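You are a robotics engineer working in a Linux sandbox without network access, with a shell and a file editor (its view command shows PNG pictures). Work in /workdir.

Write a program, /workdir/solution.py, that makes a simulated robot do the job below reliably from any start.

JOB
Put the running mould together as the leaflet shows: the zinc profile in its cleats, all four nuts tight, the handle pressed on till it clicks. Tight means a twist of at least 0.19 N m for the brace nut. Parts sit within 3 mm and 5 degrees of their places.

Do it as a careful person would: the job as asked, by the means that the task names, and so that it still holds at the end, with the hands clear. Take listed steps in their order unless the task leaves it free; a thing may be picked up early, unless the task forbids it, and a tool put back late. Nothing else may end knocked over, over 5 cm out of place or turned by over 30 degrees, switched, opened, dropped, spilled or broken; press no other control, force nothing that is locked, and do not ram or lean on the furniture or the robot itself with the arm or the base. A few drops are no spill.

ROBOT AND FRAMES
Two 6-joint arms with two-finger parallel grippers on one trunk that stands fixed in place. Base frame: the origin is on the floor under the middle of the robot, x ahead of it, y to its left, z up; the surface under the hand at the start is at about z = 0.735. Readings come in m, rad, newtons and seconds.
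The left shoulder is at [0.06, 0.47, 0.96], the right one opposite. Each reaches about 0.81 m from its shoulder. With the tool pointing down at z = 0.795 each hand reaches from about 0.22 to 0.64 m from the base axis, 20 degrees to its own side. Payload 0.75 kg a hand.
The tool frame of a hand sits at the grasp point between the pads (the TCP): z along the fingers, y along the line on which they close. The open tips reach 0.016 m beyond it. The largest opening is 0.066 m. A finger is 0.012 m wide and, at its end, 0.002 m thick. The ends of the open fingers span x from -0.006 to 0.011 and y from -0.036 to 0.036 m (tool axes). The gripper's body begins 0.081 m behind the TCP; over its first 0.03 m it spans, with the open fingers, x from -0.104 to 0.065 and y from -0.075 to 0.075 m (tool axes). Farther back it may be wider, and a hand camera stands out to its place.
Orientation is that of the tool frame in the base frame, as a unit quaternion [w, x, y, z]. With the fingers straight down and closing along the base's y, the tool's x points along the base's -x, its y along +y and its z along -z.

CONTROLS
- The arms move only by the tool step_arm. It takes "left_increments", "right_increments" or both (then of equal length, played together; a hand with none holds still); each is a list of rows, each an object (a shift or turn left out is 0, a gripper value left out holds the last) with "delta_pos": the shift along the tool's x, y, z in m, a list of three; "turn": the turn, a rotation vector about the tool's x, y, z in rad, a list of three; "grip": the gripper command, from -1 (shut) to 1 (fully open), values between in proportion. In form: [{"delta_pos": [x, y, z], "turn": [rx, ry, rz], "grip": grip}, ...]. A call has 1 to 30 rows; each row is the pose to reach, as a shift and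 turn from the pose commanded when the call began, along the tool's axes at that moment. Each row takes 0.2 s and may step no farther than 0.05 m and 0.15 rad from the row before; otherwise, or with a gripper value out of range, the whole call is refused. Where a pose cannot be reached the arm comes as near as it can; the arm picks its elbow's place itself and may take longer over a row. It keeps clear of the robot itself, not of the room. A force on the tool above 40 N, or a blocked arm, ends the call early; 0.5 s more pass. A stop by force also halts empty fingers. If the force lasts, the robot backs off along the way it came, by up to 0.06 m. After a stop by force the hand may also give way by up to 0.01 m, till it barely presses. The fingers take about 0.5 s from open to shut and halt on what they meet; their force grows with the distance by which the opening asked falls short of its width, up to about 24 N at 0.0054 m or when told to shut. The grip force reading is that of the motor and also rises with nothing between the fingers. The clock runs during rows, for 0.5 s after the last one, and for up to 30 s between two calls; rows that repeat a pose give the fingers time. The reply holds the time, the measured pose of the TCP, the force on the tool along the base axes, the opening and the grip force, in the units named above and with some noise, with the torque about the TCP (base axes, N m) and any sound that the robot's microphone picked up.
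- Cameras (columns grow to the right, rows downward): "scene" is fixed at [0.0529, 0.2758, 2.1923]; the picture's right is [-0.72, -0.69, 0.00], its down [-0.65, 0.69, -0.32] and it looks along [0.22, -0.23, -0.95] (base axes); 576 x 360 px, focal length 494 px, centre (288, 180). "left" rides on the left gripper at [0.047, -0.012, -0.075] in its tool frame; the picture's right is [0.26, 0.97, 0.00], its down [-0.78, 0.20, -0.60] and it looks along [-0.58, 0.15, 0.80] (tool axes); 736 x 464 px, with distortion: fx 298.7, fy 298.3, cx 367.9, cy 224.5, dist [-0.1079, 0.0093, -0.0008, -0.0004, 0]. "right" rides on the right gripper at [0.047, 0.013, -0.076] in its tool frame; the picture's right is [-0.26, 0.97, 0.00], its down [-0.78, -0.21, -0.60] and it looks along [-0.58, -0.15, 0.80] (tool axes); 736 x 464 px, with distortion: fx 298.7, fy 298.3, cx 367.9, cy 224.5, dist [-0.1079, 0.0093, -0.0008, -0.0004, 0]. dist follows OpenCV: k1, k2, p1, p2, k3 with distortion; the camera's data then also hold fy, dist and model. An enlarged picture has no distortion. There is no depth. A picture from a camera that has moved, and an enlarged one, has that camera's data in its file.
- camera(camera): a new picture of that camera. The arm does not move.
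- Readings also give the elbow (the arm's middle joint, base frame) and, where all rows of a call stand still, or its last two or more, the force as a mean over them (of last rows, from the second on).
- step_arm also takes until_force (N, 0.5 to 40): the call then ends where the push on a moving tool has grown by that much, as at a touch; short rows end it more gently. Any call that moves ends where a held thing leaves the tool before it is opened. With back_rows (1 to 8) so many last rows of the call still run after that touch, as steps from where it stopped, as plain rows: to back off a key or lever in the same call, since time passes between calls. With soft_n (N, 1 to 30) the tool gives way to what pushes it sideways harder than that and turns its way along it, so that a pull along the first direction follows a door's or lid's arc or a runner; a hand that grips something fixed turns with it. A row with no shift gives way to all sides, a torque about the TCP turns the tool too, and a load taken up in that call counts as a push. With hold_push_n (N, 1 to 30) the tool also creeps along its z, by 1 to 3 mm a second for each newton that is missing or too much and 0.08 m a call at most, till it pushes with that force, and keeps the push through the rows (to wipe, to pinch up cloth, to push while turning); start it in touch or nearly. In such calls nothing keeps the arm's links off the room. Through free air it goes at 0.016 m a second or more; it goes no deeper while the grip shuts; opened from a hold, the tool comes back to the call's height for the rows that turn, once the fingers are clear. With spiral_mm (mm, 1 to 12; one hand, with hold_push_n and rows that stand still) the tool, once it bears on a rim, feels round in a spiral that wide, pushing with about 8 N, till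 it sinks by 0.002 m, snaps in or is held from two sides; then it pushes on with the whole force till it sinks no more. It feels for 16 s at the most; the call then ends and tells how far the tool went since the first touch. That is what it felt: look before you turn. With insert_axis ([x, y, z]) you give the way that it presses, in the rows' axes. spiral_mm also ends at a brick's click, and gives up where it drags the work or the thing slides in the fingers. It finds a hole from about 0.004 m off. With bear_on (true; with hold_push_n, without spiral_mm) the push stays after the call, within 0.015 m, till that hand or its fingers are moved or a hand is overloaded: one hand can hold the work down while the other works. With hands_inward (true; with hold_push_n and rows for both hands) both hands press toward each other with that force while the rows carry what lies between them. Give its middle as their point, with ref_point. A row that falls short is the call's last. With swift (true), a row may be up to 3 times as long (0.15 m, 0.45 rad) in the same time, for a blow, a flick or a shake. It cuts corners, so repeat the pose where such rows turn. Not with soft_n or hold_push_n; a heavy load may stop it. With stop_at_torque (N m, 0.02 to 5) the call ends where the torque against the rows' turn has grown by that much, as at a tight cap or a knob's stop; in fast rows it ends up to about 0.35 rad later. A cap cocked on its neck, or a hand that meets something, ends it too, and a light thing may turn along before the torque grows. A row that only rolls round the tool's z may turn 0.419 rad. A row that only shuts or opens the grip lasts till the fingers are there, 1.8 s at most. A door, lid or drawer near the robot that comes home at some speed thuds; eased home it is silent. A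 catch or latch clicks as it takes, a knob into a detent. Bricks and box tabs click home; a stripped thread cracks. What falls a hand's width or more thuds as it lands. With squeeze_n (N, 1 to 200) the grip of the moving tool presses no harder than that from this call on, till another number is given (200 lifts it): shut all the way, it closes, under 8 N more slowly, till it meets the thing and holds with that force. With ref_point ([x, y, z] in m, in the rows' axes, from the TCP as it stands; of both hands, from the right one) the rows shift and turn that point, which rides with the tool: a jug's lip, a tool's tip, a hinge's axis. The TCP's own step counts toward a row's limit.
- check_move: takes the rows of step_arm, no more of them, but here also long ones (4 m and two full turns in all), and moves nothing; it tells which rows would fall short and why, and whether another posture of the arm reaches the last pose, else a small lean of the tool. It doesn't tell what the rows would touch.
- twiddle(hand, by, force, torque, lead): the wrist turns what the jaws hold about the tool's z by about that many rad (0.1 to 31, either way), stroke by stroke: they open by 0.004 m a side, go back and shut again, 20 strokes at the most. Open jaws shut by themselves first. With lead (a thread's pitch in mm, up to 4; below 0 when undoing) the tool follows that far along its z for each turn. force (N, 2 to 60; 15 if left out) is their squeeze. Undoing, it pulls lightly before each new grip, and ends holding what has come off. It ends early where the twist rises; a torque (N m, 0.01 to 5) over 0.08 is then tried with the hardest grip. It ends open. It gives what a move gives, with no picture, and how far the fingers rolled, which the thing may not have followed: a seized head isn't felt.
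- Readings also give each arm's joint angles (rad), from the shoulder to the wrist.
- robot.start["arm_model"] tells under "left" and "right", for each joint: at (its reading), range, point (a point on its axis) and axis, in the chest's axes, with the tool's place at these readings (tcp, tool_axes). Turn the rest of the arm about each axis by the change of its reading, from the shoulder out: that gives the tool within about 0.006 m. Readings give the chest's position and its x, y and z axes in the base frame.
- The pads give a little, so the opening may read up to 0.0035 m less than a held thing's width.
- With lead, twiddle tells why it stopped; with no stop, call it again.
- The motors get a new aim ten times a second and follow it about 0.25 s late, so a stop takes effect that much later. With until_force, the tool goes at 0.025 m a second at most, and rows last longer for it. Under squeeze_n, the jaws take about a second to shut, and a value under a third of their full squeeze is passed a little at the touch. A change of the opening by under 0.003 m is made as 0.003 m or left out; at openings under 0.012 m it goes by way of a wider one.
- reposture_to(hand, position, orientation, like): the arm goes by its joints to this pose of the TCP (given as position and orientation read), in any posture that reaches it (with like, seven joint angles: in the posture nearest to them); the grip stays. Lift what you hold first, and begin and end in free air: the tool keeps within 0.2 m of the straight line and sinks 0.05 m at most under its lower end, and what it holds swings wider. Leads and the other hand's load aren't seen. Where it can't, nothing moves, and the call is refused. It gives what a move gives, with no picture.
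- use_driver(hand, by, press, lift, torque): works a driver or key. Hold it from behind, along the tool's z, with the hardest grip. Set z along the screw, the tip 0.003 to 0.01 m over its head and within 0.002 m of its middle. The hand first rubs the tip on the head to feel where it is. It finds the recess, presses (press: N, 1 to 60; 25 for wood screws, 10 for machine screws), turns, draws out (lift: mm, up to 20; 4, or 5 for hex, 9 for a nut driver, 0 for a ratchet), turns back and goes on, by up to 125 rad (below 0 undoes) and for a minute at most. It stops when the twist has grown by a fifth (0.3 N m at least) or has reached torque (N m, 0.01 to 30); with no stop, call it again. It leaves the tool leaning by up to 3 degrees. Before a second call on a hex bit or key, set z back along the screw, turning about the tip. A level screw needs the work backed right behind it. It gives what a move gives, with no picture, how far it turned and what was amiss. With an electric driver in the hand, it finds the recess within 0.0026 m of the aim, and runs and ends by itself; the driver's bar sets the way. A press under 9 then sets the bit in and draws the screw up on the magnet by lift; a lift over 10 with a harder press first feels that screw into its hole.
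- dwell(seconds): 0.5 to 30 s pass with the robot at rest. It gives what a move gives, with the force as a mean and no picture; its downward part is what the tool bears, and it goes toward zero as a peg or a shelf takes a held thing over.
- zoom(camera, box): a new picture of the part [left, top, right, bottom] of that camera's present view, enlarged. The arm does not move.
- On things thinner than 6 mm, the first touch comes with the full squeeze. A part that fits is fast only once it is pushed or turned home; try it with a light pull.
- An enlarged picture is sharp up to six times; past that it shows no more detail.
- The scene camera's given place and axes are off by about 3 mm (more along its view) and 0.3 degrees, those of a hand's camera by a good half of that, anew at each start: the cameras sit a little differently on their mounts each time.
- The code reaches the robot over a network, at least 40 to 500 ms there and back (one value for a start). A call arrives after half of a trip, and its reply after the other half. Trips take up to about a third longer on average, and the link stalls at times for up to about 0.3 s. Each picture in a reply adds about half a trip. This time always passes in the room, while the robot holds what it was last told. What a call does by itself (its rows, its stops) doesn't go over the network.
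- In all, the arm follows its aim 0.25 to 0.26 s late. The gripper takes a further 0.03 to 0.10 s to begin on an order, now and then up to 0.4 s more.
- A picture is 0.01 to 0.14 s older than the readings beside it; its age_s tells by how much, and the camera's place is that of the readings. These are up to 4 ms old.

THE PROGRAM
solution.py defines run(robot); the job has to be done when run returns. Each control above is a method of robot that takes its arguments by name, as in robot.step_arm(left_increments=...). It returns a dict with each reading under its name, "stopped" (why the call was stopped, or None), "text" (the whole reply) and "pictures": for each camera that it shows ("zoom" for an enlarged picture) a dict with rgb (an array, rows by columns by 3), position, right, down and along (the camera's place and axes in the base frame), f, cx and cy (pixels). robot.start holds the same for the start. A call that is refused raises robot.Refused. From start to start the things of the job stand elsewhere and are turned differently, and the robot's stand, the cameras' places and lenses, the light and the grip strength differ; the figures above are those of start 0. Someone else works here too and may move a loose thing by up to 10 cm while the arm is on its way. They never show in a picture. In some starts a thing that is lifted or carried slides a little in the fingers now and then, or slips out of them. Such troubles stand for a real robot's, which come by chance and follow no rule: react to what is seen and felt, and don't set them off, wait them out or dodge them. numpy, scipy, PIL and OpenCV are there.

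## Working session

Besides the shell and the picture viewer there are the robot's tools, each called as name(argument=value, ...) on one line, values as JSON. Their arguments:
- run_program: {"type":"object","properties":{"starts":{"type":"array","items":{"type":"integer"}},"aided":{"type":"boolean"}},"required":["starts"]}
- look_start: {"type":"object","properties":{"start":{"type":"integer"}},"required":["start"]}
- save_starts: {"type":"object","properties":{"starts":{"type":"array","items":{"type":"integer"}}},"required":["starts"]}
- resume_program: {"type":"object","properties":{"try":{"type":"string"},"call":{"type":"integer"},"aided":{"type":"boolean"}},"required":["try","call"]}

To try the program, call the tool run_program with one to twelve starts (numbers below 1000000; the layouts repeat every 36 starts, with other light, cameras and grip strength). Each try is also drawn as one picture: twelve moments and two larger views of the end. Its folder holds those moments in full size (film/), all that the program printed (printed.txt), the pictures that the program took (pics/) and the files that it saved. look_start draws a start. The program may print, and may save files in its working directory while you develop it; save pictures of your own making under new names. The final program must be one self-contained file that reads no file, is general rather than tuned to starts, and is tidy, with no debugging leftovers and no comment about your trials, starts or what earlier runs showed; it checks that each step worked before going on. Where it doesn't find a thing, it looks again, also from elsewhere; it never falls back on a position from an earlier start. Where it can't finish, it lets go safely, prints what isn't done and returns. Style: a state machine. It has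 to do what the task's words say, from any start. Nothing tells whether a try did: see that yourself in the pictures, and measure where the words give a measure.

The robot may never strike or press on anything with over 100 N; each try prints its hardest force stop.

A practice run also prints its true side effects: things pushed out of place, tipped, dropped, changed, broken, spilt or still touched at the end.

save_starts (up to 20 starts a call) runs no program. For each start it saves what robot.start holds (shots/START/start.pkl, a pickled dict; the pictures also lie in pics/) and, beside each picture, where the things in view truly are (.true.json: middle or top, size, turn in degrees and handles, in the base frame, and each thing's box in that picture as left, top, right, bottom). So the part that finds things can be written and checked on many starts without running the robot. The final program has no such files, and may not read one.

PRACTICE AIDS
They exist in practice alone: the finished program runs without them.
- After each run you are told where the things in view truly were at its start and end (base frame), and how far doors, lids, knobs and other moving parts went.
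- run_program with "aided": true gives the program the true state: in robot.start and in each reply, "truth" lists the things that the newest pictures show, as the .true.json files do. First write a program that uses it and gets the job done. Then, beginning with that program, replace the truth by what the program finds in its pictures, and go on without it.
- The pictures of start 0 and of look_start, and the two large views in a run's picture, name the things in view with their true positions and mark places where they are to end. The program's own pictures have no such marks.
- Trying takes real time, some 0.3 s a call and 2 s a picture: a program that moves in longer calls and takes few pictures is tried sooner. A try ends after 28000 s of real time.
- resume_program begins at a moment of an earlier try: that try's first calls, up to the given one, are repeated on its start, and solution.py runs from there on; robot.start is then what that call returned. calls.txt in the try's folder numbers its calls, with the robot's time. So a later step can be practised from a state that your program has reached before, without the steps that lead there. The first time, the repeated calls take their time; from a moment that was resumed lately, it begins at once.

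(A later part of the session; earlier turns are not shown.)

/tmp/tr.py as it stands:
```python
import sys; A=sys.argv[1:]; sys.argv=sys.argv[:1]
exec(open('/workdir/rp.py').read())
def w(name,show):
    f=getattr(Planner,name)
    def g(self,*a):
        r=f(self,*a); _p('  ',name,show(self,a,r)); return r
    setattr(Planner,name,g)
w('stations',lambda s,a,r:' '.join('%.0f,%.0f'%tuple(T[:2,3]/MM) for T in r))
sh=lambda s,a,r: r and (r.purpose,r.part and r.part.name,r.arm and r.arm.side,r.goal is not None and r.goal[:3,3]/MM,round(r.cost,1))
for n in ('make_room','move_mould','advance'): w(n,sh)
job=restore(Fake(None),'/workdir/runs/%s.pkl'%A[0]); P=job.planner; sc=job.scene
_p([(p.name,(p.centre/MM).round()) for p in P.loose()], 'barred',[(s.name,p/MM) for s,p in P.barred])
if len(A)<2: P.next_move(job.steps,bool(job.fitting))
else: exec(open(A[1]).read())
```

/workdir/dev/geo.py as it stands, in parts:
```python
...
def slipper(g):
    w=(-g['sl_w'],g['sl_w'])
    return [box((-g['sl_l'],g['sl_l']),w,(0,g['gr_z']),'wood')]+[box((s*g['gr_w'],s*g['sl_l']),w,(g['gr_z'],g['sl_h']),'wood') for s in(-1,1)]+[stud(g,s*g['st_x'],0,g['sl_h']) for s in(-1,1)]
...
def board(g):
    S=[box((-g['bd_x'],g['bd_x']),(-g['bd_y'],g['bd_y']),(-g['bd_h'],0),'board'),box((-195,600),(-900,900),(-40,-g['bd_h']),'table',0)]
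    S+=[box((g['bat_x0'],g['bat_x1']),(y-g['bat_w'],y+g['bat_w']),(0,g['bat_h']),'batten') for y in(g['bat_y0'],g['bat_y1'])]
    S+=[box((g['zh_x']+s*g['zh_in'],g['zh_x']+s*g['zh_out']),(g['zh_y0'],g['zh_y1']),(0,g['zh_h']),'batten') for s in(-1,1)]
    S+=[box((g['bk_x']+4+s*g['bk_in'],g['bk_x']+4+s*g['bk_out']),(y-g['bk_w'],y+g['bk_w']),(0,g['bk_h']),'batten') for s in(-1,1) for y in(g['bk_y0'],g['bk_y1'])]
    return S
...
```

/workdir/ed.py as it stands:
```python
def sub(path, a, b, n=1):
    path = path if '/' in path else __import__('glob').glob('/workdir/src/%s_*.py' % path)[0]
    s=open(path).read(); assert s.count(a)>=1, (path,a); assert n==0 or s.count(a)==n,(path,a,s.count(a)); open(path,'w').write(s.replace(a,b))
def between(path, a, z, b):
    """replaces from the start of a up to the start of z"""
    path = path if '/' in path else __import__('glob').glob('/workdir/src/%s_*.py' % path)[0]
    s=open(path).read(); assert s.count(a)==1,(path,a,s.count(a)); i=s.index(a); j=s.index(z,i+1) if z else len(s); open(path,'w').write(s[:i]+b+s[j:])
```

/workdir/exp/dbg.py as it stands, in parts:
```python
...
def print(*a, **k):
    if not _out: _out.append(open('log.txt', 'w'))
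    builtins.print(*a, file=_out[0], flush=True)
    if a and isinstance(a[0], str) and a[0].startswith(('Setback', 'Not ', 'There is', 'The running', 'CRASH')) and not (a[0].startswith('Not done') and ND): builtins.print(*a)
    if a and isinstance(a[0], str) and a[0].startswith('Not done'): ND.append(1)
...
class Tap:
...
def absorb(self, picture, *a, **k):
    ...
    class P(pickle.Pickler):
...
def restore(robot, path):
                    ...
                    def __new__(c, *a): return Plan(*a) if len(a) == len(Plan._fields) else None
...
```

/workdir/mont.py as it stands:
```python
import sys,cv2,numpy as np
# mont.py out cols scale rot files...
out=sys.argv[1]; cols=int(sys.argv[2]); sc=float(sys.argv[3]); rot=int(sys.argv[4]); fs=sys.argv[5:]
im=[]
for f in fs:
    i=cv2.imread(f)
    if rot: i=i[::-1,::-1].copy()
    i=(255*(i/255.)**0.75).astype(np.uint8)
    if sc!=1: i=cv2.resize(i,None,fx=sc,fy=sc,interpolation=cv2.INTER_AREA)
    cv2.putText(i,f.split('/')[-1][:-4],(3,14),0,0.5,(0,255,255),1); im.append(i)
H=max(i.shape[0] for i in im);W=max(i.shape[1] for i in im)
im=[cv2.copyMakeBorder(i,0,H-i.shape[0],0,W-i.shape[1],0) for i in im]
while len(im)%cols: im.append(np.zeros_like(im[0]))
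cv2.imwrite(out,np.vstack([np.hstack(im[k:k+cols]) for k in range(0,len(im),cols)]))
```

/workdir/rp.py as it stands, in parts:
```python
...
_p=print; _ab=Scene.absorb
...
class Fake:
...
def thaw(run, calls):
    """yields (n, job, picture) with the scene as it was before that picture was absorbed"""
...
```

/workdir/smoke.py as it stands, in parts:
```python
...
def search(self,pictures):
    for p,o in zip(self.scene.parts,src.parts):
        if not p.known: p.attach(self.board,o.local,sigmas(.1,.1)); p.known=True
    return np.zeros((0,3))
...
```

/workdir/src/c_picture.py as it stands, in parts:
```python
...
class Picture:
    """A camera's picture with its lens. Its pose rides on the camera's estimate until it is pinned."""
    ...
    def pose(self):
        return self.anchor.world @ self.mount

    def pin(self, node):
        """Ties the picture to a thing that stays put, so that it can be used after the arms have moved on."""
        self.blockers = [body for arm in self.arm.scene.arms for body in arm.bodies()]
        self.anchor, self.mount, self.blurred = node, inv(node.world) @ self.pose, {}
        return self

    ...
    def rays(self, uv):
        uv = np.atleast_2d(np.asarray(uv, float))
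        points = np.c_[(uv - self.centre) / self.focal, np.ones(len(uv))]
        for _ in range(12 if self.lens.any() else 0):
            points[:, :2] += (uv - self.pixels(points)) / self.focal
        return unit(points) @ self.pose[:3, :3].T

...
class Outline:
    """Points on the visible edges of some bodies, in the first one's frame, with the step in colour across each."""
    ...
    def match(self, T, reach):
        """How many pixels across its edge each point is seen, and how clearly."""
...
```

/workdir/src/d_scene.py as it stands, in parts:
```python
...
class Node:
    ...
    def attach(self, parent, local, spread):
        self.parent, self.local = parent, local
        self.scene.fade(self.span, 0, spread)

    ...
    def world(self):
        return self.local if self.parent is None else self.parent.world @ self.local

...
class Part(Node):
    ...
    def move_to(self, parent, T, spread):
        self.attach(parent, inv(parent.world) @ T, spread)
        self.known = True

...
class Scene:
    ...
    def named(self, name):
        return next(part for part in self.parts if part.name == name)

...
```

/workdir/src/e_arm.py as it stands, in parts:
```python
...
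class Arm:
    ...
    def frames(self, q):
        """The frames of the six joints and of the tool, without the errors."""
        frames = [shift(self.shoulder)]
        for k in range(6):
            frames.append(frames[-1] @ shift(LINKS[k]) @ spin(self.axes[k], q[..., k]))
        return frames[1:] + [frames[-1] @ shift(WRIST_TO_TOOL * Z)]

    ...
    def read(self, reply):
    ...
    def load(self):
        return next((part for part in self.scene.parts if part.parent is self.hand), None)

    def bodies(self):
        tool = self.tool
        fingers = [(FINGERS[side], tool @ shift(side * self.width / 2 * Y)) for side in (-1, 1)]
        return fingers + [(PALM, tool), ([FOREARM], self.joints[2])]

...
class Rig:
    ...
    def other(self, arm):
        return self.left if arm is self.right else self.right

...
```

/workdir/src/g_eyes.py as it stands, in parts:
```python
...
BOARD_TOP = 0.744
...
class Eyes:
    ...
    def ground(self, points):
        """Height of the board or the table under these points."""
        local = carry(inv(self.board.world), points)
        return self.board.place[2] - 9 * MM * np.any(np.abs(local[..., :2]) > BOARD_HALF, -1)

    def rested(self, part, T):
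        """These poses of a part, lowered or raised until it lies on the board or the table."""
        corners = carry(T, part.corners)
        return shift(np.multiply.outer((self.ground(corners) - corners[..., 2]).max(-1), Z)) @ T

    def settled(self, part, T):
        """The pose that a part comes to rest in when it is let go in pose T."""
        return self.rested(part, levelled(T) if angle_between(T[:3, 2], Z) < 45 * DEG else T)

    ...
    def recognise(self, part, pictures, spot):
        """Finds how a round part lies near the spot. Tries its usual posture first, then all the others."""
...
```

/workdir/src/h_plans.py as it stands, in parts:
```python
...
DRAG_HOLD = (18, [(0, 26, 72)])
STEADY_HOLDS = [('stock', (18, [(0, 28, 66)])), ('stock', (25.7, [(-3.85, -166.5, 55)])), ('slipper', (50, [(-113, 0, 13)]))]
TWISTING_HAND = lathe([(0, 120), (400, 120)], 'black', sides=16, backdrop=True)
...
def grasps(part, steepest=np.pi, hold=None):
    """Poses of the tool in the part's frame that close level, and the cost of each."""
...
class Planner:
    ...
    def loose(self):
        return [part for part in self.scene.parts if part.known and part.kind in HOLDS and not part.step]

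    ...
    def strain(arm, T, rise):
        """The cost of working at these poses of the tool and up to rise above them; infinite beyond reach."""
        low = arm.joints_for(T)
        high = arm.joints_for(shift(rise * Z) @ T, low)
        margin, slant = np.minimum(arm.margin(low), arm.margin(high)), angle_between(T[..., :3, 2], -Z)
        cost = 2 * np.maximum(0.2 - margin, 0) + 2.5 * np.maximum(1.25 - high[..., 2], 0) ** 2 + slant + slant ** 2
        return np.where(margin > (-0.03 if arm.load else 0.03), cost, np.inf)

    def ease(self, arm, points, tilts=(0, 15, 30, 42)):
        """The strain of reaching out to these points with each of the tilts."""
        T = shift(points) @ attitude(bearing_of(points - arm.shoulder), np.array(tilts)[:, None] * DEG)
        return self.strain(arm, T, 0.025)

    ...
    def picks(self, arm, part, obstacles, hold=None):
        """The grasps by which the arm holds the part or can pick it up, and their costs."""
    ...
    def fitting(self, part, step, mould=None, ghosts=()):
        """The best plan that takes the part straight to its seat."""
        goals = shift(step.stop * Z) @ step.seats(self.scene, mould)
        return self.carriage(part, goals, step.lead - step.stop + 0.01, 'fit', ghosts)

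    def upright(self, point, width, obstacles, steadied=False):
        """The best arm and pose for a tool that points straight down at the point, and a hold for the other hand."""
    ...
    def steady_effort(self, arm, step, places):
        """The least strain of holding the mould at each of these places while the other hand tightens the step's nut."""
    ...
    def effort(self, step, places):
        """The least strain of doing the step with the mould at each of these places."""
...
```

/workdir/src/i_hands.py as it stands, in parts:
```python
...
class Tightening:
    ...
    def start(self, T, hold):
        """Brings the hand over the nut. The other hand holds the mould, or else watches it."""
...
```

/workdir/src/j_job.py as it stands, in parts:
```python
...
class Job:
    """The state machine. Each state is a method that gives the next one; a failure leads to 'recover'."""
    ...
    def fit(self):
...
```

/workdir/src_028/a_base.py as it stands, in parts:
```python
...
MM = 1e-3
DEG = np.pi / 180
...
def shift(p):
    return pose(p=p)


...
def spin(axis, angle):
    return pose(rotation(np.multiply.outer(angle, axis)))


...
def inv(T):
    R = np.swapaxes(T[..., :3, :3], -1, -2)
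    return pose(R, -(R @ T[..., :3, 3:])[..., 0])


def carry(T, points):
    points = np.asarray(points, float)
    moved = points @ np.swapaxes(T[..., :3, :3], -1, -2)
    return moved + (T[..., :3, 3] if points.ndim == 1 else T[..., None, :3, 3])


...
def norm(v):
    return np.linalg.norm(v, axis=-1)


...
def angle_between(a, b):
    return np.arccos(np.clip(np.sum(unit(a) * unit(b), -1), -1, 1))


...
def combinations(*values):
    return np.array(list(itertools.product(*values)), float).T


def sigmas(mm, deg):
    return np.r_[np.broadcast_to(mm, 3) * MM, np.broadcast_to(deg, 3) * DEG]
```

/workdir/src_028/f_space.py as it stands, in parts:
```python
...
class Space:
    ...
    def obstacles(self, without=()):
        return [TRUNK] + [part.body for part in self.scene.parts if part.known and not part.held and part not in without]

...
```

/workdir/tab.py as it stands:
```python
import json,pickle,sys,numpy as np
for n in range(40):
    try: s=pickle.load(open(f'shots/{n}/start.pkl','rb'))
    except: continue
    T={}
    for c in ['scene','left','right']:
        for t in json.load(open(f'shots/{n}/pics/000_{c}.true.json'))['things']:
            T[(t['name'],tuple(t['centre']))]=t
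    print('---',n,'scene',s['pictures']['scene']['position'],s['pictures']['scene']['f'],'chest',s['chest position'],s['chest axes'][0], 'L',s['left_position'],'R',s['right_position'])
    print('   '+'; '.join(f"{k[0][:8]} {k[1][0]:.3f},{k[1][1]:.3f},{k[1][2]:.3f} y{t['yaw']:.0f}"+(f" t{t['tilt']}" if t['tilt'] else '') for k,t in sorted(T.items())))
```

```bash
cd /workdir && cat > /tmp/a.py <<'E'
here=P.slipper.world
ys=np.arange(-0.06,0.24,0.03)
places=np.array([shift((0,y-here[1,3],0))@here for y in ys])
_p('y',ys/MM)
for step in job.steps:
    _p(step.name,P.effort(step,places))
    if step.part=='nut':
        for arm in job.rig.arms:
            seats=step.seats(sc,places)
            _p('   ',arm.side,P.ease(arm,seats[:,0,:3,3]+(0.016+step.stop)*Z,[0])[0],'hold by other',P.steady_effort(job.rig.other(arm),step,places))
G=grasps(P.stock,46*DEG,DRAG_HOLD)[0]; G=G[G[:,1,2]<.2][::2]
for arm in job.rig.arms: _p(arm.side,P.strain(arm,places@G[:,None],.035).min(0))
import types
pt=job.fitting.part.centre+0.0115*Z
_p(P.upright(pt,.04,[],True)[2])
arm=job.rig.right
obst=P.space.obstacles()+[([TWISTING_HAND],shift(pt))]
for name,hold in STEADY_HOLDS:
    part=sc.named(name); G,c=P.picks(arm,part,obst,hold); G0,c0=grasps(part,hold=hold)
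    _p(name,hold,len(G),np.isfinite(P.strain(arm,part.world@G0,.035)).sum())
E
cat > /tmp/b.py <<'E'
sl=P.slipper
for hold in [(50,[(x,0,12)]) for x in (55,30,0,-30,-55,-70,-85,-113)]:
  for arm in job.rig.arms:
    G,c=grasps(sl,hold=hold); s=P.strain(arm,sl.world@G,.035); ok=np.isfinite(s)
    G2,c2=P.picks(arm,sl,P.space.obstacles(),hold)
    G3,c3=P.picks(arm,sl,P.space.obstacles([p for p in P.loose() if p.round]),hold)
    f=lambda G:sorted(set((np.sign(G[:,0,2])*angle_between(G[:,:3,2],-Z)/DEG).round().astype(int).tolist()))
    _p(hold[1][0][0],arm.side,'reach',f(G[ok]),'free',f(G2),'w/o small',f(G3))
E
export OMP_NUM_THREADS=1; python /tmp/tr.py 030_start41/cp1230_choose /tmp/a.py & python /tmp/tr.py 030_start69/cp149_choose /tmp/b.py > /tmp/o69; wait; tail -n +2 /tmp/o69
```

```text
[('slipper', array([467., 210., 797.])), ('nut', array([ 677., -152.,  753.])), ('handle', array([ 388., -157.,  765.]))] barred []
y [-60. -30.   0.  30.  60.  90. 120. 150. 180. 210.]
a tight nut on the middle stud [ 0.3  0.3  0.5  0.9 50.  50.  50.  50.  15.5 15.2]
    left [inf inf inf inf inf inf inf inf 0.5 0.2] hold by other [1.4 1.4 1.4 1.4 1.6 inf inf inf inf inf]
    right [0.  0.  0.2 0.6 inf inf inf inf inf inf] hold by other [1.4 1.4 1.4 1.4 1.4 1.4 1.4 1.4 1.4 1.4]
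a tight nut on the end stud [ 0.2  0.2  0.1  0.1  0.3  0.7 50.  50.  50.  16.5]
    left [inf inf inf inf inf inf inf inf inf 1.5] hold by other [0.8 0.8 0.8 0.8 1.1 inf inf inf inf inf]
    right [0.  0.  0.  0.1 0.2 0.7 inf inf inf inf] hold by other [1.  0.8 0.7 0.4 0.3 0.3 0.3 0.3 0.3 0.3]
the handle pressed on its peg [50.  50.  50.  50.   1.1  0.4  0.1  0.   0.   0. ]
left [1.2 0.9 0.7 0.4 0.3 0.1 0.  0.  0.  0. ]
right [0.8 inf inf inf inf inf inf inf inf inf]
None
stock (18, [(0, 28, 66)]) 0 0
stock (25.7, [(-3.85, -166.5, 55)]) 0 32
slipper (50, [(-113, 0, 13)]) 0 0
55 left reach [] free [] w/o small []
55 right reach [37, 38, 45, 52, 53, 60, 67, 68] free [] w/o small []
30 left reach [] free [] w/o small []
30 right reach [22, 30, 37, 38, 45, 52, 53, 60, 67, 68] free [] w/o small []
0 left reach [30, 37, 38, 45, 52, 53, 60] free [] w/o small []
0 right reach [15, 22, 23, 30, 37, 38, 45, 52, 53, 60, 67, 68, 75] free [] w/o small []
-30 left reach [22, 23, 30, 37, 38, 45, 52, 53, 60, 67, 68] free [] w/o small []
-30 right reach [7, 8, 15, 22, 23, 30, 37, 38, 45, 52, 53, 60, 67, 68, 75] free [] w/o small []
-55 left reach [15, 22, 23, 30, 37, 38, 45, 52, 53, 60, 67, 68] free [] w/o small []
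-55 right reach [0, 7, 8, 15, 22, 23, 30, 37, 38, 45, 52, 53, 60, 67, 68, 75] free [] w/o small []
-70 left reach [7, 15, 22, 23, 30, 37, 38, 45, 52, 53, 60, 67, 68, 75] free [] w/o small [53]
-70 right reach [0, 7, 8, 15, 22, 23, 30, 37, 38, 45, 52, 53, 60, 67, 68, 75] free [] w/o small [53]
-85 left reach [7, 8, 15, 22, 23, 30, 37, 38, 45, 52, 53, 60, 67, 68, 75] free [38, 45, 52, 53, 60] w/o small [38, 45, 52, 53, 60]
-85 right reach [-8, -7, 0, 7, 8, 15, 22, 23, 30, 37, 38, 45, 52, 53, 60, 67, 68, 75] free [38, 45, 52, 53, 60] w/o small [38, 45, 52, 53, 60]
-113 left reach [0, 7, 8, 15, 22, 23, 30, 37, 38, 45, 52, 53, 60, 67, 68, 75] free [23, 30, 37, 38, 45, 52, 53] w/o small [23, 30, 37, 38, 45, 52, 53]
-113 right reach [-15, -8, -7, 0, 7, 8, 15, 22, 23, 30, 37, 38, 45, 52, 53, 60, 67, 68, 75] free [23, 30, 37, 38, 45, 52, 53] w/o small [23, 30, 37, 38, 45, 52, 53]
```

```bash
cd /workdir && sed -n 1,110p runs/030_start54/log.txt | grep -v "^      pic" | sed 's/  */ /g' | cut -c1-150 | grep -i "nut\|==\|Setb"; grep "NEWPLACE brace nut" runs/030_start54/log.txt | head -8; python tab.py 2>/dev/null | grep -A1 "^ *18 " | cut -c1-400; cat src/c_picture.py
```

```text
== choose call 0 t 0 cpu 1
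== survey call 0 t 0 cpu 1
 nut [ 486. -248.8 750.9] tilt 0
 nut [625.9 146. 751.7] tilt 0
 nut [285.4 79.2 752.4] tilt 0
 nut [ 651.2 -356.5 745.2] tilt 48
== choose call 82 t 175 cpu 42
== pick call 82 t 175 cpu 50
== set_down call 96 t 203 cpu 51
== choose call 107 t 217 cpu 52
 PLAN ferry nut by left cost 0.6 from [285.3 79. 744.4] tilt 0 to [514.1 337.8 744. ] slants 0 0 w 32.7
== pick call 107 t 217 cpu 58
Setback in pick: the fingers did not get hold of the nut
== recover call 116 t 237 cpu 59
== choose call 118 t 241 cpu 59
== search call 118 t 241 cpu 59
 nut [ 485.9 -248.9 750.9] tilt 0
 nut [626.1 145.8 751.6] tilt 0
 nut [332.7 37.7 752. ] tilt 0
 nut [ 650.3 -355.4 745. ] tilt 48
== choose call 130 t 262 cpu 63
 PLAN ferry nut by left cost 1.2 from [332.7 37.7 744. ] tilt 0 to [513.7 337.8 744. ] slants 7 8 w 12.9
== pick call 130 t 262 cpu 68
 PLAN ferry nut by left cost 0.4 from [331.7 36.4 790.5] tilt 3 to [513.7 337.8 744. ] slants 7 10 w 25.8
== set_down call 143 t 284 cpu 69
== choose call 155 t 302 cpu 70
== pick call 155 t 302 cpu 82
   [1125] NEWPLACE brace nut [351. -23. 847.] -163.0 180
   [1127] NEWPLACE brace nut [352. -39. 847.] -163.0 180
   [1237] NEWPLACE brace nut [356. -65. 847.] -162.0 180
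   [1273] NEWPLACE brace nut [359. -96. 847.] -162.0 180
   [1275] NEWPLACE brace nut [ 360. -121.  847.] -162.0 180
   [1279] NEWPLACE brace nut [ 361. -129.  847.] -161.0 180
   [1404] NEWPLACE brace nut [359. -77. 847.] -161.0 180
   [1549] NEWPLACE brace nut [ 365. -154.  847.] -161.0 180

# ---------------------------------------------------------------- pictures

GAMMA = 1.2


class Picture:
    """A camera's picture with its lens. Its pose rides on the camera's estimate until it is pinned."""

    def __init__(self, data, arm):
        self.rgb, self.arm = np.asarray(data['rgb']), arm
        self.size = np.array(self.rgb.shape[1::-1])
        self.focal = np.array([data['f'], data.get('fy', data['f'])])
        self.centre = np.array([data['cx'], data['cy']]) - 0.5
        self.lens = np.array(data.get('dist', np.zeros(5)), float)
        u, _, vt = np.linalg.svd(np.array([data['right'], data['down'], data['along']], float).T)
        self.mount = inv(arm.reading @ shift(arm.lens_place)) @ pose(u @ vt, data['position'])
        self.anchor, self.blurred, self.blockers = arm.camera, {}, None

    @property
    def pose(self):
        return self.anchor.world @ self.mount

    def pin(self, node):
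        """Ties the picture to a thing that stays put, so that it can be used after the arms have moved on."""
        self.blockers = [body for arm in self.arm.scene.arms for body in arm.bodies()]
        self.anchor, self.mount, self.blurred = node, inv(node.world) @ self.pose, {}
        return self

    def pixels(self, points):
        """Pixels of points that are given in the camera's frame."""
        x, y = (points[..., k] / np.maximum(points[..., 2], 1e-4) for k in (0, 1))
        if self.lens.any():
            k1, k2, p1, p2, _ = self.lens
            r2 = np.minimum(x * x + y * y, 4.0)
            gain = 1 + k1 * r2 + k2 * r2 * r2
            x, y = (x * gain + 2 * p1 * x * y + p2 * (r2 + 2 * x * x), y * gain + p1 * (r2 + 2 * y * y) + 2 * p2 * x * y)
        return np.stack([x, y], -1) * self.focal + self.centre

    def project(self, points):
        return self.pixels(carry(inv(self.pose), points))

    def rays(self, uv):
        uv = np.atleast_2d(np.asarray(uv, float))
        points = np.c_[(uv - self.centre) / self.focal, np.ones(len(uv))]
        for _ in range(12 if self.lens.any() else 0):
            points[:, :2] += (uv - self.pixels(points)) / self.focal
        return unit(points) @ self.pose[:3, :3].T

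    def inside(self, uv, margin=3):
        return np.all((uv > margin) & (uv < self.size - 1 - margin), -1)

    def sample(self, uv, blur=0.7):
        """Colours, lifted a little off black, at a two-dimensional array of pixels."""
        if blur not in self.blurred:
            self.blurred[blur] = cv2.GaussianBlur(self.rgb.astype(np.float32), (0, 0), blur) + 12
        return cv2.remap(self.blurred[blur], uv.astype(np.float32), None, cv2.INTER_LINEAR,
                         borderMode=cv2.BORDER_REPLICATE)


def cast(bodies, origin, rays, beyond=0):
    """Distance and expected log colour of the first piece that each ray meets beyond a distance."""
    depth, colour = np.full(len(rays), np.inf), np.zeros((len(rays), 3))
    for solids, T in bodies:
        start, ways = carry(inv(T), origin), rays @ T[:3, :3]
        for solid in solids:
            to = solid.centre - start
            near = np.flatnonzero(to @ to - np.maximum(ways @ to, 0) ** 2 < solid.radius ** 2)
            if len(near):
                t, normal = solid.hit(start, ways[near])
                first = (t < depth[near]) & (t > beyond)
                light = 0.55 + 0.45 * np.maximum(normal[first] @ T[2, :3], -0.5)
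                k = near[first]
                depth[k], colour[k] = t[first], np.outer(light, COLOURS[solid.stuff])
    return depth, np.log(colour + 12)


def tinted(step):
    """A step in log colour, with its hue counting for more than its brightness."""
    return 2.0 * step - 1.3 * step.mean(-1, keepdims=True)


def likeness(step, expected):
    """A colour step's part along the expected one. As light and shade are unsure, reversed brightness counts too."""
    reversed_ = expected - 2 * expected.mean(-1, keepdims=True)
    return np.maximum(np.sum(step * expected, -1), 0.55 * np.sum(step * reversed_, -1))


class Outline:
    """Points on the visible edges of some bodies, in the first one's frame, with the step in colour across each."""

    def __init__(self, picture, bodies, others, most=260):
        self.picture, camera, T = picture, picture.pose, bodies[0][1]
        view, ends = inv(camera) @ T, []
        for solids, frame in bodies:
            eye = inv(frame) @ camera[:, 3]
            for solid in (solid for solid in solids if not solid.backdrop):
                front = solid.faces @ eye > 0
                shown = solid.ends[np.where(solid.sharp, front.any(1), front[:, 0] != front[:, 1])]
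                ends.append(carry(inv(T) @ frame, shown.reshape(-1, 3)))
        a, b = np.concatenate(ends).reshape(-1, 2, 3).transpose(1, 0, 2)
        eye = inv(view)[:, 3]
        count = np.clip(norm(b - a) / norm(eye[:3] - (a + b) / 2) * picture.focal[0] / 3 + 0.7, 1, 600).astype(int)
        edge = np.repeat(np.arange(len(a)), count)
        share = (np.arange(len(edge)) - np.repeat(np.cumsum(count) - count, count) + 0.5) / count[edge]
        self.points, self.along = a[edge] + (b - a)[edge] * share[:, None], unit(b - a)[edge]
        self.step = np.zeros_like(self.points)
        seen = carry(view, self.points)
        self.keep((seen[:, 2] > 0.02) & picture.inside(picture.pixels(seen), 5), (3 if len(bodies) == 1 else 5) * most)
        if len(self):
            uv, across = self.place(T)
            to = carry(T, self.points) - camera[:3, 3]
            rays = np.concatenate([unit(to), picture.rays(uv - 0.8 * across), picture.rays(uv + 0.8 * across)])
            depth, colour = (v.reshape((3, len(self)) + v.shape[1:]) for v in cast(bodies + others, camera[:3, 3], rays))
            self.step = tinted(colour[2] - colour[1])
            self.keep((depth[0] > norm(to) - 0.4 * MM) & (depth[1:].min(0) > norm(to) - 10 * MM)
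                      & np.isfinite(depth[1:]).all(0) & (norm(self.step) > 0.12), most)

    def __len__(self):
        return len(self.points)

    def keep(self, mask, most):
        k = np.flatnonzero(mask)
        if len(k) > most:
            k = k[np.linspace(0, len(k) - 1, most).astype(int)]
        self.points, self.along, self.step = self.points[k], self.along[k], self.step[k]

    def place(self, T):
        """Pixels of the points, and the directions across the edges, for one or many poses of the body."""
        view = inv(self.picture.pose) @ T
        uv = self.picture.pixels(carry(view, self.points))
        tangent = unit(self.picture.pixels(carry(view, self.points + 1e-5 * self.along)) - uv)
        return uv, tangent[..., ::-1] * (-1, 1)

    def scores(self, poses, gap):
        """How well each pose of the body agrees with the picture, looking gap pixels to both sides of the edges."""
        blur, scores = max(0.7, 2 ** np.floor(np.log2(gap / 2))), []
        for first in range(0, len(poses), 1000):
            uv, across = self.place(poses[first:first + 1000])
            step = tinted(np.log(self.picture.sample(uv + gap * across, blur) / self.picture.sample(uv - gap * across, blur)))
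            agreement = likeness(step, unit(self.step)) / (norm(step) + 0.25)
            scores.append(np.mean(agreement * self.picture.inside(uv), -1))
        return np.concatenate(scores)

    def slopes(self, T):
        """Pixels that each point moves across its edge for a nudge of the body."""
        uv, across = self.place(T)
        points = carry(T, self.points)
        g = np.sum((self.picture.project(points + 1e-6 * np.eye(3)[:, None]) - uv) * across, -1).T / 1e-6
        return np.c_[g, np.cross(points - T[:3, 3], g)]

    def match(self, T, reach):
        """How many pixels across its edge each point is seen, and how clearly."""
        uv, across = self.place(T)
        line = self.picture.sample(uv[:, None] + np.arange(-reach - 2, reach + 3)[:, None] * across[:, None])
        line = (line / line.mean(1, keepdims=True)) ** GAMMA / GAMMA
        response = likeness(tinted(line[:, 2:] - line[:, :-2]) / 2, unit(self.step)[:, None])
        steps, middle = np.arange(-reach, reach + 1), response[:, 1:-1]
        peak = (middle >= response[:, :-2]) & (middle >= response[:, 2:])
        k = np.where(peak, np.sqrt(np.maximum(middle, 0)) * np.exp(-0.6 * (steps / reach) ** 2), -1).argmax(1)
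        rows = np.arange(len(k))
        a, b, c = (response[rows, k + i] for i in range(3))
        found = steps[k] + np.clip(0.5 * (a - c) / np.minimum(a - 2 * b + c, -1e-9), -0.5, 0.5)
        return found, np.where(peak[rows, k], np.clip((b - 0.012) / 0.04, 0, 1), 0)
```

```bash
cd /workdir && cat pf.py; grep -n "zoom" runs/030_start54/calls.txt | head -16 | tr '\n' ';'; ls runs/030_start54/pics | grep zoom | head -30 | tr '\n' ' '; cat runs/030_start54/pics/$(ls runs/030_start54/pics | grep "zoom.*json" | head -1) | tr -d ' \n'; echo; python - <<'E'
import json,glob
for n in (18,32,35,3,5,16,30,31,33):
    seen=[]
    for f in glob.glob(f'/workdir/shots/{n}/pics/*.true.json'):
        d=json.load(open(f)); d=d if isinstance(d,list) else d.get('things',d)
        for t in d:
            if t['name']=='brace nut' and t.get('tilt',0)>5 and t['centre'] not in seen: seen.append(t['centre']); print(n,t['centre'],t['yaw'],t['tilt'])
E
```

```text
#!/usr/bin/env python3
# pf.py run call... : file names of the pictures taken at these calls
import sys,glob,re
run=sys.argv[1]
calls=[int(l.split()[0]) for l in open(f'/workdir/runs/{run}/calls.txt') if l.split()[-1] in('camera','zoom')]
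fs=sorted(glob.glob(f'/workdir/runs/{run}/pics/*.png'),key=lambda f:int(re.match(r'\d+',f.split('/')[-1]).group()))
k=len(fs)-len(calls)
print(" ".join(fs[calls.index(int(c))+k] for c in sys.argv[2:]))
40:40 91.3 s zoom;43:43 96.9 s zoom;46:46 103.3 s zoom;49:49 108.3 s zoom;52:52 114.1 s zoom;55:55 119.0 s zoom;59:59 130.4 s zoom;62:62 134.9 s zoom;65:65 140.0 s zoom;68:68 144.7 s zoom;72:72 154.4 s zoom;75:75 158.2 s zoom;79:79 171.4 s zoom;82:82 176.2 s zoom;113:113 232.9 s zoom;127:127 258.2 s zoom;051_zoom.json 051_zoom.png 055_zoom.json 055_zoom.png 059_zoom.json 059_zoom.png 062_zoom.json 062_zoom.png 066_zoom.json 066_zoom.png 070_zoom.json 070_zoom.png 075_zoom.json 075_zoom.png 079_zoom.json 079_zoom.png 082_zoom.json 082_zoom.png 086_zoom.json 086_zoom.png 091_zoom.json 091_zoom.png 094_zoom.json 094_zoom.png 099_zoom.json 099_zoom.png 1010_zoom.json 1010_zoom.png 102_zoom.json 102_zoom.png {"position":[0.4354,-0.3496,0.9511],"right":[-0.7054,0.6938,0.1451],"down":[0.4738,0.3094,0.8244],"along":[0.5271,0.6503,-0.547],"f":1056.6,"cx":295.9,"cy":715.6,"age_s":0.025}
18 [0.645, -0.353, 0.747] 98.0 90
32 [0.652, -0.347, 0.747] -82.0 90
35 [0.696, 0.24, 0.747] 94.0 90
3 [0.26, 0.406, 0.746] -86.0 42
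5 [0.361, 0.225, 0.747] -154.0 55
16 [0.589, -0.436, 0.747] -78.0 49
30 [0.334, 0.419, 0.745] 114.0 16
31 [0.312, 0.145, 0.747] 144.0 51
33 [0.689, 0.189, 0.747] -151.0 52
```

```bash
cd /workdir && python mont.py m.png 4 0.45 1 $(./pf.py 030_start54 59 62 65 68 72 75 79 82)
```

```text
(no output)
```

View /workdir/m.png

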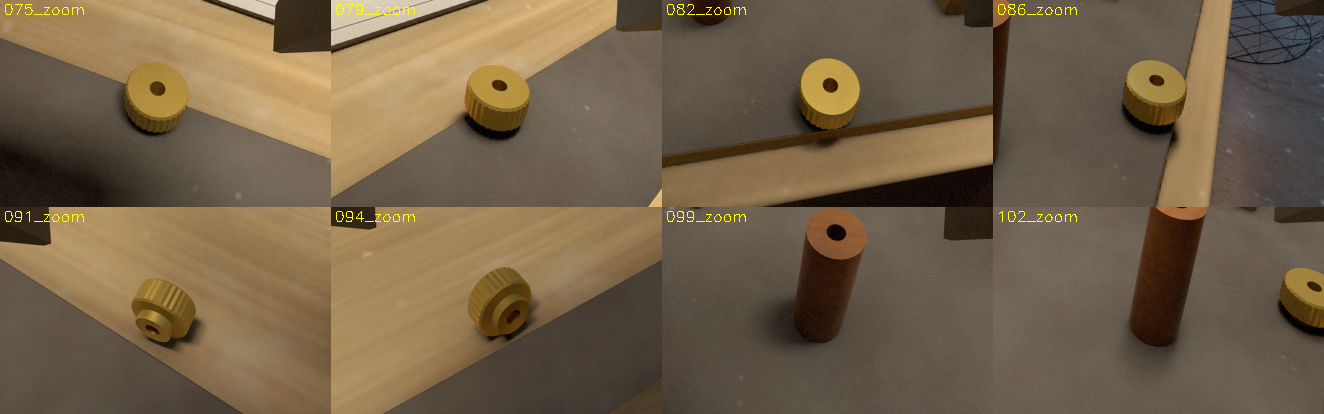

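```bash
cd /workdir && cat >> rp.py <<'E'
def zoom_at(run, n, job, wide):
    """the enlarged picture of call n, taken from the same place as the wide one"""
    import subprocess
    f=subprocess.check_output(['/workdir/pf.py',run,str(n)]).decode().strip(); d=json.load(open(f[:-3]+'json'))
    d['rgb']=cv2.imread(f)[:,:,::-1]; arm=wide.arm
    arm.reading=arm.frames(arm.q)[-1]@arm.remainder
    return Picture(d,arm)
E
cat > /tmp/mk.py <<'E'
exec(open('/workdir/rp.py').read())
import re,os
out=[]
for run in sorted(os.path.basename(r) for r in glob.glob('/workdir/runs/030_*')+glob.glob('/workdir/runs/028_*')):
    calls=[(int(l.split()[0]),l.split()[-1]) for l in open(f'/workdir/runs/{run}/calls.txt') if l.split() and l.split()[0].isdigit()]
    end=int(re.findall(r'== choose call (\d+)',open(f'/workdir/runs/{run}/log.txt').read())[1 if run.startswith('030') else 0])
    zs=[n for n,c in calls if c=='zoom' and n<=end]
    cp=restore(Fake(None),glob.glob(f'/workdir/runs/{run}/cp{end}_choose.pkl')[0]) if run.startswith('030') else None
    if cp is None: continue
    pics=[]
    for n,job,p in thaw(run,[z-1 for z in zs]):
        job.scene.absorb(p); z=zoom_at(run,n+1,job,p).pin(job.eyes.board)
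        rel=inv(job.eyes.board.world)
        mid=z.rays(z.size/2)[0]; eye=z.pose[:3,3]
        pics.append(dict(n=n+1,rgb=z.rgb,size=z.size,focal=z.focal,centre=z.centre,lens=z.lens,mount=z.mount,blockers=[(s,rel@T) for s,T in z.blockers],eye=carry(rel,eye),ray=rel[:3,:3]@mid))
    parts={i:inv(cp.eyes.board.world)@p.world for i,p in enumerate(cp.scene.parts) if p.known}
    out.append((run,pics,parts)); print(run,len(pics),flush=True)
pickle.dump(out,open('/workdir/recog.pkl','wb'))
E
OMP_NUM_THREADS=1 python /tmp/mk.py
```

```text
030_start38 14
030_start41 14
030_start44 14
030_start54 14
030_start60 14
030_start64 14
030_start67 14
030_start69 14
030_start70 14
030_start71 14
```

```bash
cd /workdir && cat > /tmp/rc.py <<'E'
import sys; A=sys.argv[1:]
exec(open('/workdir/rp.py').read())
D=pickle.load(open('/workdir/recog.pkl','rb'))
def cases():
    for run,pics,parts in D:
        job=Job(Fake(pickle.load(open('/workdir/shots/0/start.pkl','rb')))); sc=job.scene; b=job.eyes.board
        B=shift((0,0,BOARD_TOP)); b.attach(None,B,sigmas(.01,.001)); b.known=True
        for i,T in parts.items():
            if i: sc.parts[i].attach(b,T,sigmas(.01,.001)); sc.parts[i].known=True
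        for k in range(0,len(pics),2):
            ps=[]
            for d in pics[k:k+2]:
                p=Picture.__new__(Picture); p.__dict__.update(d); p.anchor=b; p.blurred={}; p.blockers=[(s,B@T) for s,T in d['blockers']]; ps.append(p)
            d=pics[k]; part=min((p for p in sc.parts if p.round),key=lambda p:norm(np.cross(p.centre-B[:3,3]-d['eye'],d['ray'])))
            yield run,job,part,ps
if __name__=='__main__' or 1:
  rng=np.random.default_rng(int(A[0]))
  for run,job,part,ps in cases():
    T=part.world; tilt=angle_between(T[:3,2],Z)/DEG
    if part.kind!='nut' and len(A)<2 or tilt<5 and len(A)<2: continue
    c=part.centre; out=[]
    for rep in range(4 if len(A)<2 else 1):
        part.known=False; t0=time.time()
        job.eyes.recognise(part,ps,np.r_[c[:2]+rng.normal(0,.004,2),job.eyes.ground(c)+.01])
        sh=[job.scene.fit(p,part) for p in ps] if part.known else []
        out.append('t%.0f d%.0f %s %.0fs'%(angle_between(part.world[:3,2],Z)/DEG,norm(part.centre-c)/MM,'/'.join('%.2f'%(s or 0) for s in sh),time.time()-t0))
    part.move_to(job.eyes.board,T,sigmas(.01,.001))
    print(run[4:],part.kind,'%.0f'%tilt,' | '.join(out),flush=True)
E
export OMP_NUM_THREADS=1; python /tmp/rc.py 0 & python /tmp/rc.py 1 all > /tmp/o2; wait; awk '{print $1,$2,$3,$4,$5,$6}' /tmp/o2 | awk '{split($6,a,"/"); if (a[1]<0.85||a[2]<0.85) print}'
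```

```text
start41 nut 57 t15 d21  2s | t15 d19  2s | t15 d22  2s | t15 d15  2s
start54 nut 48 t15 d28  2s | t15 d24  2s | t15 d30  2s | t15 d28  1s
start67 nut 53 t15 d24  1s | t15 d17  1s | t15 d18  1s | t15 d22  1s
start69 nut 52 t15 d20  2s | t15 d27  2s | t15 d23  2s | t15 d26  2s
start71 nut 90 t15 d21  2s | t15 d20  1s | t15 d24  1s | t15 d15  2s
start38 pillar 0 t15 d26 1s
start38 handle 80 t15 d26 2s
start38 nut 0 t15 d18 1s
start38 pillar 0 t15 d30 1s
start38 nut 0 t15 d19 1s
start38 nut 0 t15 d20 2s
start38 nut 0 t15 d24 2s
start41 nut 0 t15 d21 2s
start41 pillar 0 t15 d30 1s
start41 nut 0 t15 d24 1s
start41 handle 81 t15 d23 2s
start41 nut 57 t15 d15 1s
start41 pillar 0 t15 d43 1s
start41 nut 0 t15 d23 2s
start44 pillar 90 t69 d29 0.66/0.00
start44 nut 0 t15 d21 2s
start44 nut 0 t15 d18 1s
start44 nut 0 t15 d18 1s
start44 nut 0 t15 d28 1s
start44 handle 79 t15 d22 2s
start44 pillar 0 t15 d35 1s
start54 nut 0 t15 d24 2s
start54 pillar 0 t15 d30 1s
start54 handle 79 t15 d24 2s
start54 nut 0 t15 d17 2s
start54 nut 0 t15 d23 1s
start54 nut 48 t15 d21 1s
start54 pillar 0 t15 d31 1s
start60 handle 81 t15 d21 2s
start60 nut 0 t15 d26 1s
start60 nut 0 t15 d20 1s
start60 nut 0 t15 d27 1s
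start60 pillar 0 t15 d31 1s
start60 pillar 0 t15 d27 1s
start60 nut 0 t15 d26 1s
start64 handle 81 t15 d21 2s
start64 pillar 90 t94 d4 1.00/0.00
start64 nut 0 t15 d18 1s
start64 nut 0 t15 d27 1s
start64 nut 0 t15 d23 1s
start64 pillar 0 t15 d27 1s
start64 nut 0 t15 d30 1s
start67 nut 0 t15 d17 1s
start67 handle 80 t15 d25 2s
start67 nut 0 t15 d19 1s
start67 nut 0 t15 d18 1s
start67 pillar 0 t15 d31 1s
start67 pillar 0 t15 d34 1s
start67 nut 53 t15 d22 1s
start69 handle 81 t15 d26 2s
start69 nut 0 t15 d21 1s
start69 pillar 0 t15 d28 1s
start69 nut 0 t15 d17 2s
start69 nut 52 t15 d29 1s
start69 nut 0 t15 d17 1s
start69 pillar 0 t15 d31 1s
start70 nut 0 t15 d20 1s
start70 handle 81 t15 d23 2s
start70 nut 0 t15 d22 1s
start70 pillar 0 t15 d31 1s
start70 nut 0 t15 d23 1s
start70 nut 4 t15 d28 1s
start70 pillar 0 t15 d27 1s
start71 handle 80 t15 d25 2s
start71 nut 0 t15 d25 1s
start71 nut 0 t15 d21 1s
start71 nut 90 t15 d23 1s
start71 nut 0 t15 d24 1s
start71 pillar 0 t15 d33 1s
start71 pillar 0 t15 d33 1s
```

```bash
cd /workdir && sed -i 's/B=shift((0,0,BOARD_TOP))/B=shift((0.7,0,BOARD_TOP))/' /tmp/rc.py; export OMP_NUM_THREADS=1; python /tmp/rc.py 0 & python /tmp/rc.py 1 all > /tmp/o2; wait; awk '{print $1,$2,$3,$4,$5,$6}' /tmp/o2 | awk '{split($6,a,"/"); if (a[1]<0.75||a[2]<0.75) print}'
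```

```text
start41 nut 57 t58 d1 0.88/0.89 4s | t58 d1 0.88/0.89 4s | t58 d1 0.89/0.89 4s | t58 d1 0.90/0.88 4s
start54 nut 48 t90 d2 0.59/0.69 4s | t90 d2 0.59/0.68 4s | t89 d5 0.82/0.92 4s | t89 d5 0.82/0.92 4s
start67 nut 53 t53 d0 0.94/0.89 4s | t53 d0 0.95/0.89 4s | t53 d0 0.95/0.91 4s | t53 d0 0.94/0.91 4s
start69 nut 52 t53 d1 0.82/0.92 4s | t53 d1 0.82/0.90 4s | t52 d2 0.84/0.90 5s | t52 d1 0.82/0.87 4s
start71 nut 90 t88 d2 0.82/0.61 4s | t89 d5 0.90/0.78 4s | t88 d2 0.82/0.60 4s | t88 d2 0.81/0.59 4s
start64 pillar 90 t89 d2 1.00/0.67
start70 nut 0 t0 d1 0.91/0.70
start70 nut 4 t4 d0 0.82/0.71
start71 nut 90 t89 d3 0.75/0.48
```

```bash
cd /workdir && python - <<'E'
from ed import *
between('g',"    def recognise(self, part, pictures, spot):","    def has_colour",'''    def agreement(self, part, pictures, T):
        """Fits a round part to the pictures from pose T. Gives the share of its edges found, and the pose."""
        for spread in (sigmas((2, 2, 1), 5), sigmas(1, 3)):
            part.move_to(self.board, T, spread)
            shares = [self.scene.fit(picture, part, 0.3) for picture in pictures]
            T = part.world
        return np.mean([s for s in shares if s is not None] or [0]), T

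    def guesses(self, part, pictures, spot, postures):
        """The likeliest poses of a round part near the spot, one for each of these tilts and bearings."""
        reach, ranked = 0.021 if part.kind == 'pillar' else 0.015, []
        moves = shift(spot + combinations(*[np.arange(-reach, reach + MM, 0.003)] * 2, [0]).T)
        for tilt, bearing in postures:
            poses = self.rested(part, moves @ spin(Z, bearing * DEG) @ spin(Y, tilt * DEG) @ shift(-part.middle))
            scores = np.zeros(len(poses))
            for picture in pictures:
                body = part.solids, poses[len(poses) // 2]
                outline = Outline(picture, [body], self.scene.bodies(picture, [part]), 70)
                if len(outline) > 11:
                    scores += outline.scores(poses, 2 * MM * picture.focal[0] / norm(spot - picture.pose[:3, 3]))
            ranked.append((scores.max(), poses[scores.argmax()]))
        return [T for _, T in sorted(ranked, key=lambda entry: -entry[0])]

    def recognise(self, part, pictures, spot):
        """Finds how a round part lies near the spot: in its usual posture, in any other, or end for end."""
        usual = [(81, a) for a in range(0, 360, 15)] if part.kind == 'handle' else [(0, 0)]
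        every = [(tilt, a) for tilt in range(0, 91 if part.kind == 'pillar' else 181, 15)
                 for a in np.linspace(0, 360, int(23 * np.sin(tilt * DEG)) + 1, endpoint=False)]
        best = (0, None)

        def candidates():
            yield from self.guesses(part, pictures, spot, usual)[:5]
            yield from self.guesses(part, pictures, spot, every)[:20]
            for flip, along in itertools.product((np.pi, 0), (-5, 0, 5)):
                yield best[1] @ shift(part.middle + along * MM * Z) @ spin(X, flip) @ shift(-part.middle)

        for T in candidates():
            best = max(self.agreement(part, pictures, T), best, key=lambda entry: entry[0])
            if best[0] > 0.83:
                break
        share, T = best
        if angle_between(T[:3, 2], Z) < 7 * DEG and abs(T[2, 3] - self.ground(T[:3, 3])) < 3 * MM:
            part.move_to(self.board, self.settled(part, T), sigmas((1, 1, 0.2), 0.2))
        else:
            part.move_to(self.board, T, sigmas(1, 2))
        part.known = share > 0.58
        return share

''')
E
export OMP_NUM_THREADS=1; python /tmp/rc.py 0 & python /tmp/rc.py 1 all > /tmp/o2; wait; awk '{print $1,$2,$3,$4,$5,$6,$7}' /tmp/o2 | awk '{split($6,a,"/"); if (a[1]<0.75||a[2]<0.75 || $7+0>3) print}'
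```

```text
start41 nut 57 t58 d1 0.89/0.89 3s | t58 d1 0.88/0.89 3s | t58 d1 0.88/0.89 3s | t58 d1 0.88/0.88 3s
start54 nut 48 t89 d5 0.81/0.91 6s | t89 d5 0.80/0.92 7s | t89 d5 0.82/0.92 3s | t89 d5 0.82/0.92 4s
start67 nut 53 t53 d0 0.94/0.89 3s | t53 d0 0.94/0.90 3s | t53 d0 0.95/0.91 3s | t53 d0 0.95/0.90 3s
start69 nut 52 t53 d1 0.82/0.91 4s | t52 d1 0.84/0.84 4s | t51 d1 0.83/0.81 4s | t52 d2 0.82/0.86 3s
start71 nut 90 t89 d5 0.90/0.78 7s | t89 d5 0.90/0.79 4s | t89 d5 0.91/0.79 6s | t89 d5 0.90/0.79 6s
start64 pillar 90 t89 d2 1.00/0.66 3s
start70 nut 0 t0 d1 0.84/0.89 4s
start70 nut 0 t0 d1 0.88/0.71 0s
start70 nut 4 t0 d1 0.84/0.87 4s
start71 nut 90 t89 d5 0.90/0.79 5s
```

```bash
cd /workdir && python - <<'E'
import glob,re,numpy as np,collections
S=collections.defaultdict(list)
for f in sorted(glob.glob('runs/030*/log.txt')+glob.glob('runs/028*/log.txt')):
    L=open(f).read().split('\n'); kind=None; cur=[]
    for i,l in enumerate(L):
        m=re.match(r'   PLAN fit (\w+ ?\w*) by',l)
        if m: kind=m.group(1).replace(' ','')[:4]
        if l.startswith('== fit'): cur=[]; S[kind].append((f[5:-8],l.split()[3],cur))
        if re.match(r'   (approach|line_up|enter) ',l):
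            sh=[]
            for p in L[i-2:i]:
                if p.startswith('      pic'):
                    v=[float(x) for x in re.findall(kind+r':([\d.]+)',p)]
                    sh.append(max(v) if int(re.search(r' f(\d+)',p).group(1))>400 and v else (v[0] if v else -1))
            cur.append(sh)
for k,v in S.items():
    rows=[(r,n,np.median([s[0] for s in c if len(s)==2] or [-1]),np.median([s[-1] for s in c]),len(c)) for r,n,c in v if c]
    print(k,len(rows),'spot q',np.percentile([r[2] for r in rows if r[2]>0],[5,25,50]).round(2),'own q',np.percentile([r[3] for r in rows],[5,25,50]).round(2),'n',np.percentile([r[4] for r in rows],[50,90,100]))
    for r in rows:
        if max(r[2],r[3])<.72 or r[4]>16: print('    ',r)
E
```

```text
stoc 14 spot q [0.76 0.81 0.84] own q [0.82 0.84 0.87] n [12.5 22.7 30. ]
     ('028_start18', '168', np.float64(0.82), np.float64(0.88), 21)
     ('028_start27', '144', np.float64(0.94), np.float64(0.89), 22)
     ('028_start3', '145', np.float64(0.805), np.float64(0.865), 18)
     ('030_start44', '124', np.float64(0.93), np.float64(0.885), 30)
     ('030_start67', '254', np.float64(0.73), np.float64(0.85), 21)
     ('030_start70', '145', np.float64(0.96), np.float64(0.89), 23)
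zinc 14 spot q [0.7  0.76 0.8 ] own q [0.86 0.92 0.94] n [17.5 44.5 61. ]
     ('028_start12', '293', np.float64(0.76), np.float64(0.965), 18)
     ('028_start18', '274', np.float64(0.73), np.float64(0.92), 34)
     ('028_start27', '253', np.float64(0.84), np.float64(0.935), 30)
     ('030_start38', '293', np.float64(0.825), np.float64(0.925), 18)
     ('030_start41', '246', np.float64(0.83), np.float64(0.92), 49)
     ('030_start44', '248', np.float64(0.88), np.float64(0.95), 61)
     ('030_start60', '185', np.float64(0.76), np.float64(0.935), 34)
     ('030_start64', '217', np.float64(0.81), np.float64(0.95), 17)
pill 28 spot q [0.97 1.   1.  ] own q [0.79 0.85 0.89] n [ 8.  10.3 33. ]
     ('028_start32', '308', np.float64(1.0), np.float64(0.93), 25)
     ('030_start41', '478', np.float64(1.0), np.float64(0.79), 33)
long 14 spot q [0.96 0.97 0.98] own q [0.95 0.96 0.97] n [ 7. 10. 12.]
shor 14 spot q [0.92 0.94 0.95] own q [0.94 0.95 0.97] n [ 9.  16.1 18. ]
     ('028_start27', '548', np.float64(0.94), np.float64(0.98), 17)
     ('030_start60', '477', np.float64(0.98), np.float64(0.98), 18)
nut 54 spot q [0.67 0.83 0.88] own q [0.66 0.76 0.81] n [ 7.  11.7 20. ]
     ('028_start24', '1558', np.float64(0.64), np.float64(0.71), 5)
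     ('030_start41', '978', np.float64(0.97), np.float64(0.81), 20)
hand 12 spot q [0.59 0.64 0.67] own q [0.67 0.69 0.74] n [ 7.5 11.8 13. ]
     ('028_start12', '1448', np.float64(0.66), np.float64(0.68), 9)
     ('028_start27', '1456', np.float64(0.63), np.float64(0.65), 6)
     ('030_start70', '1243', np.float64(0.65), np.float64(0.685), 6)
```

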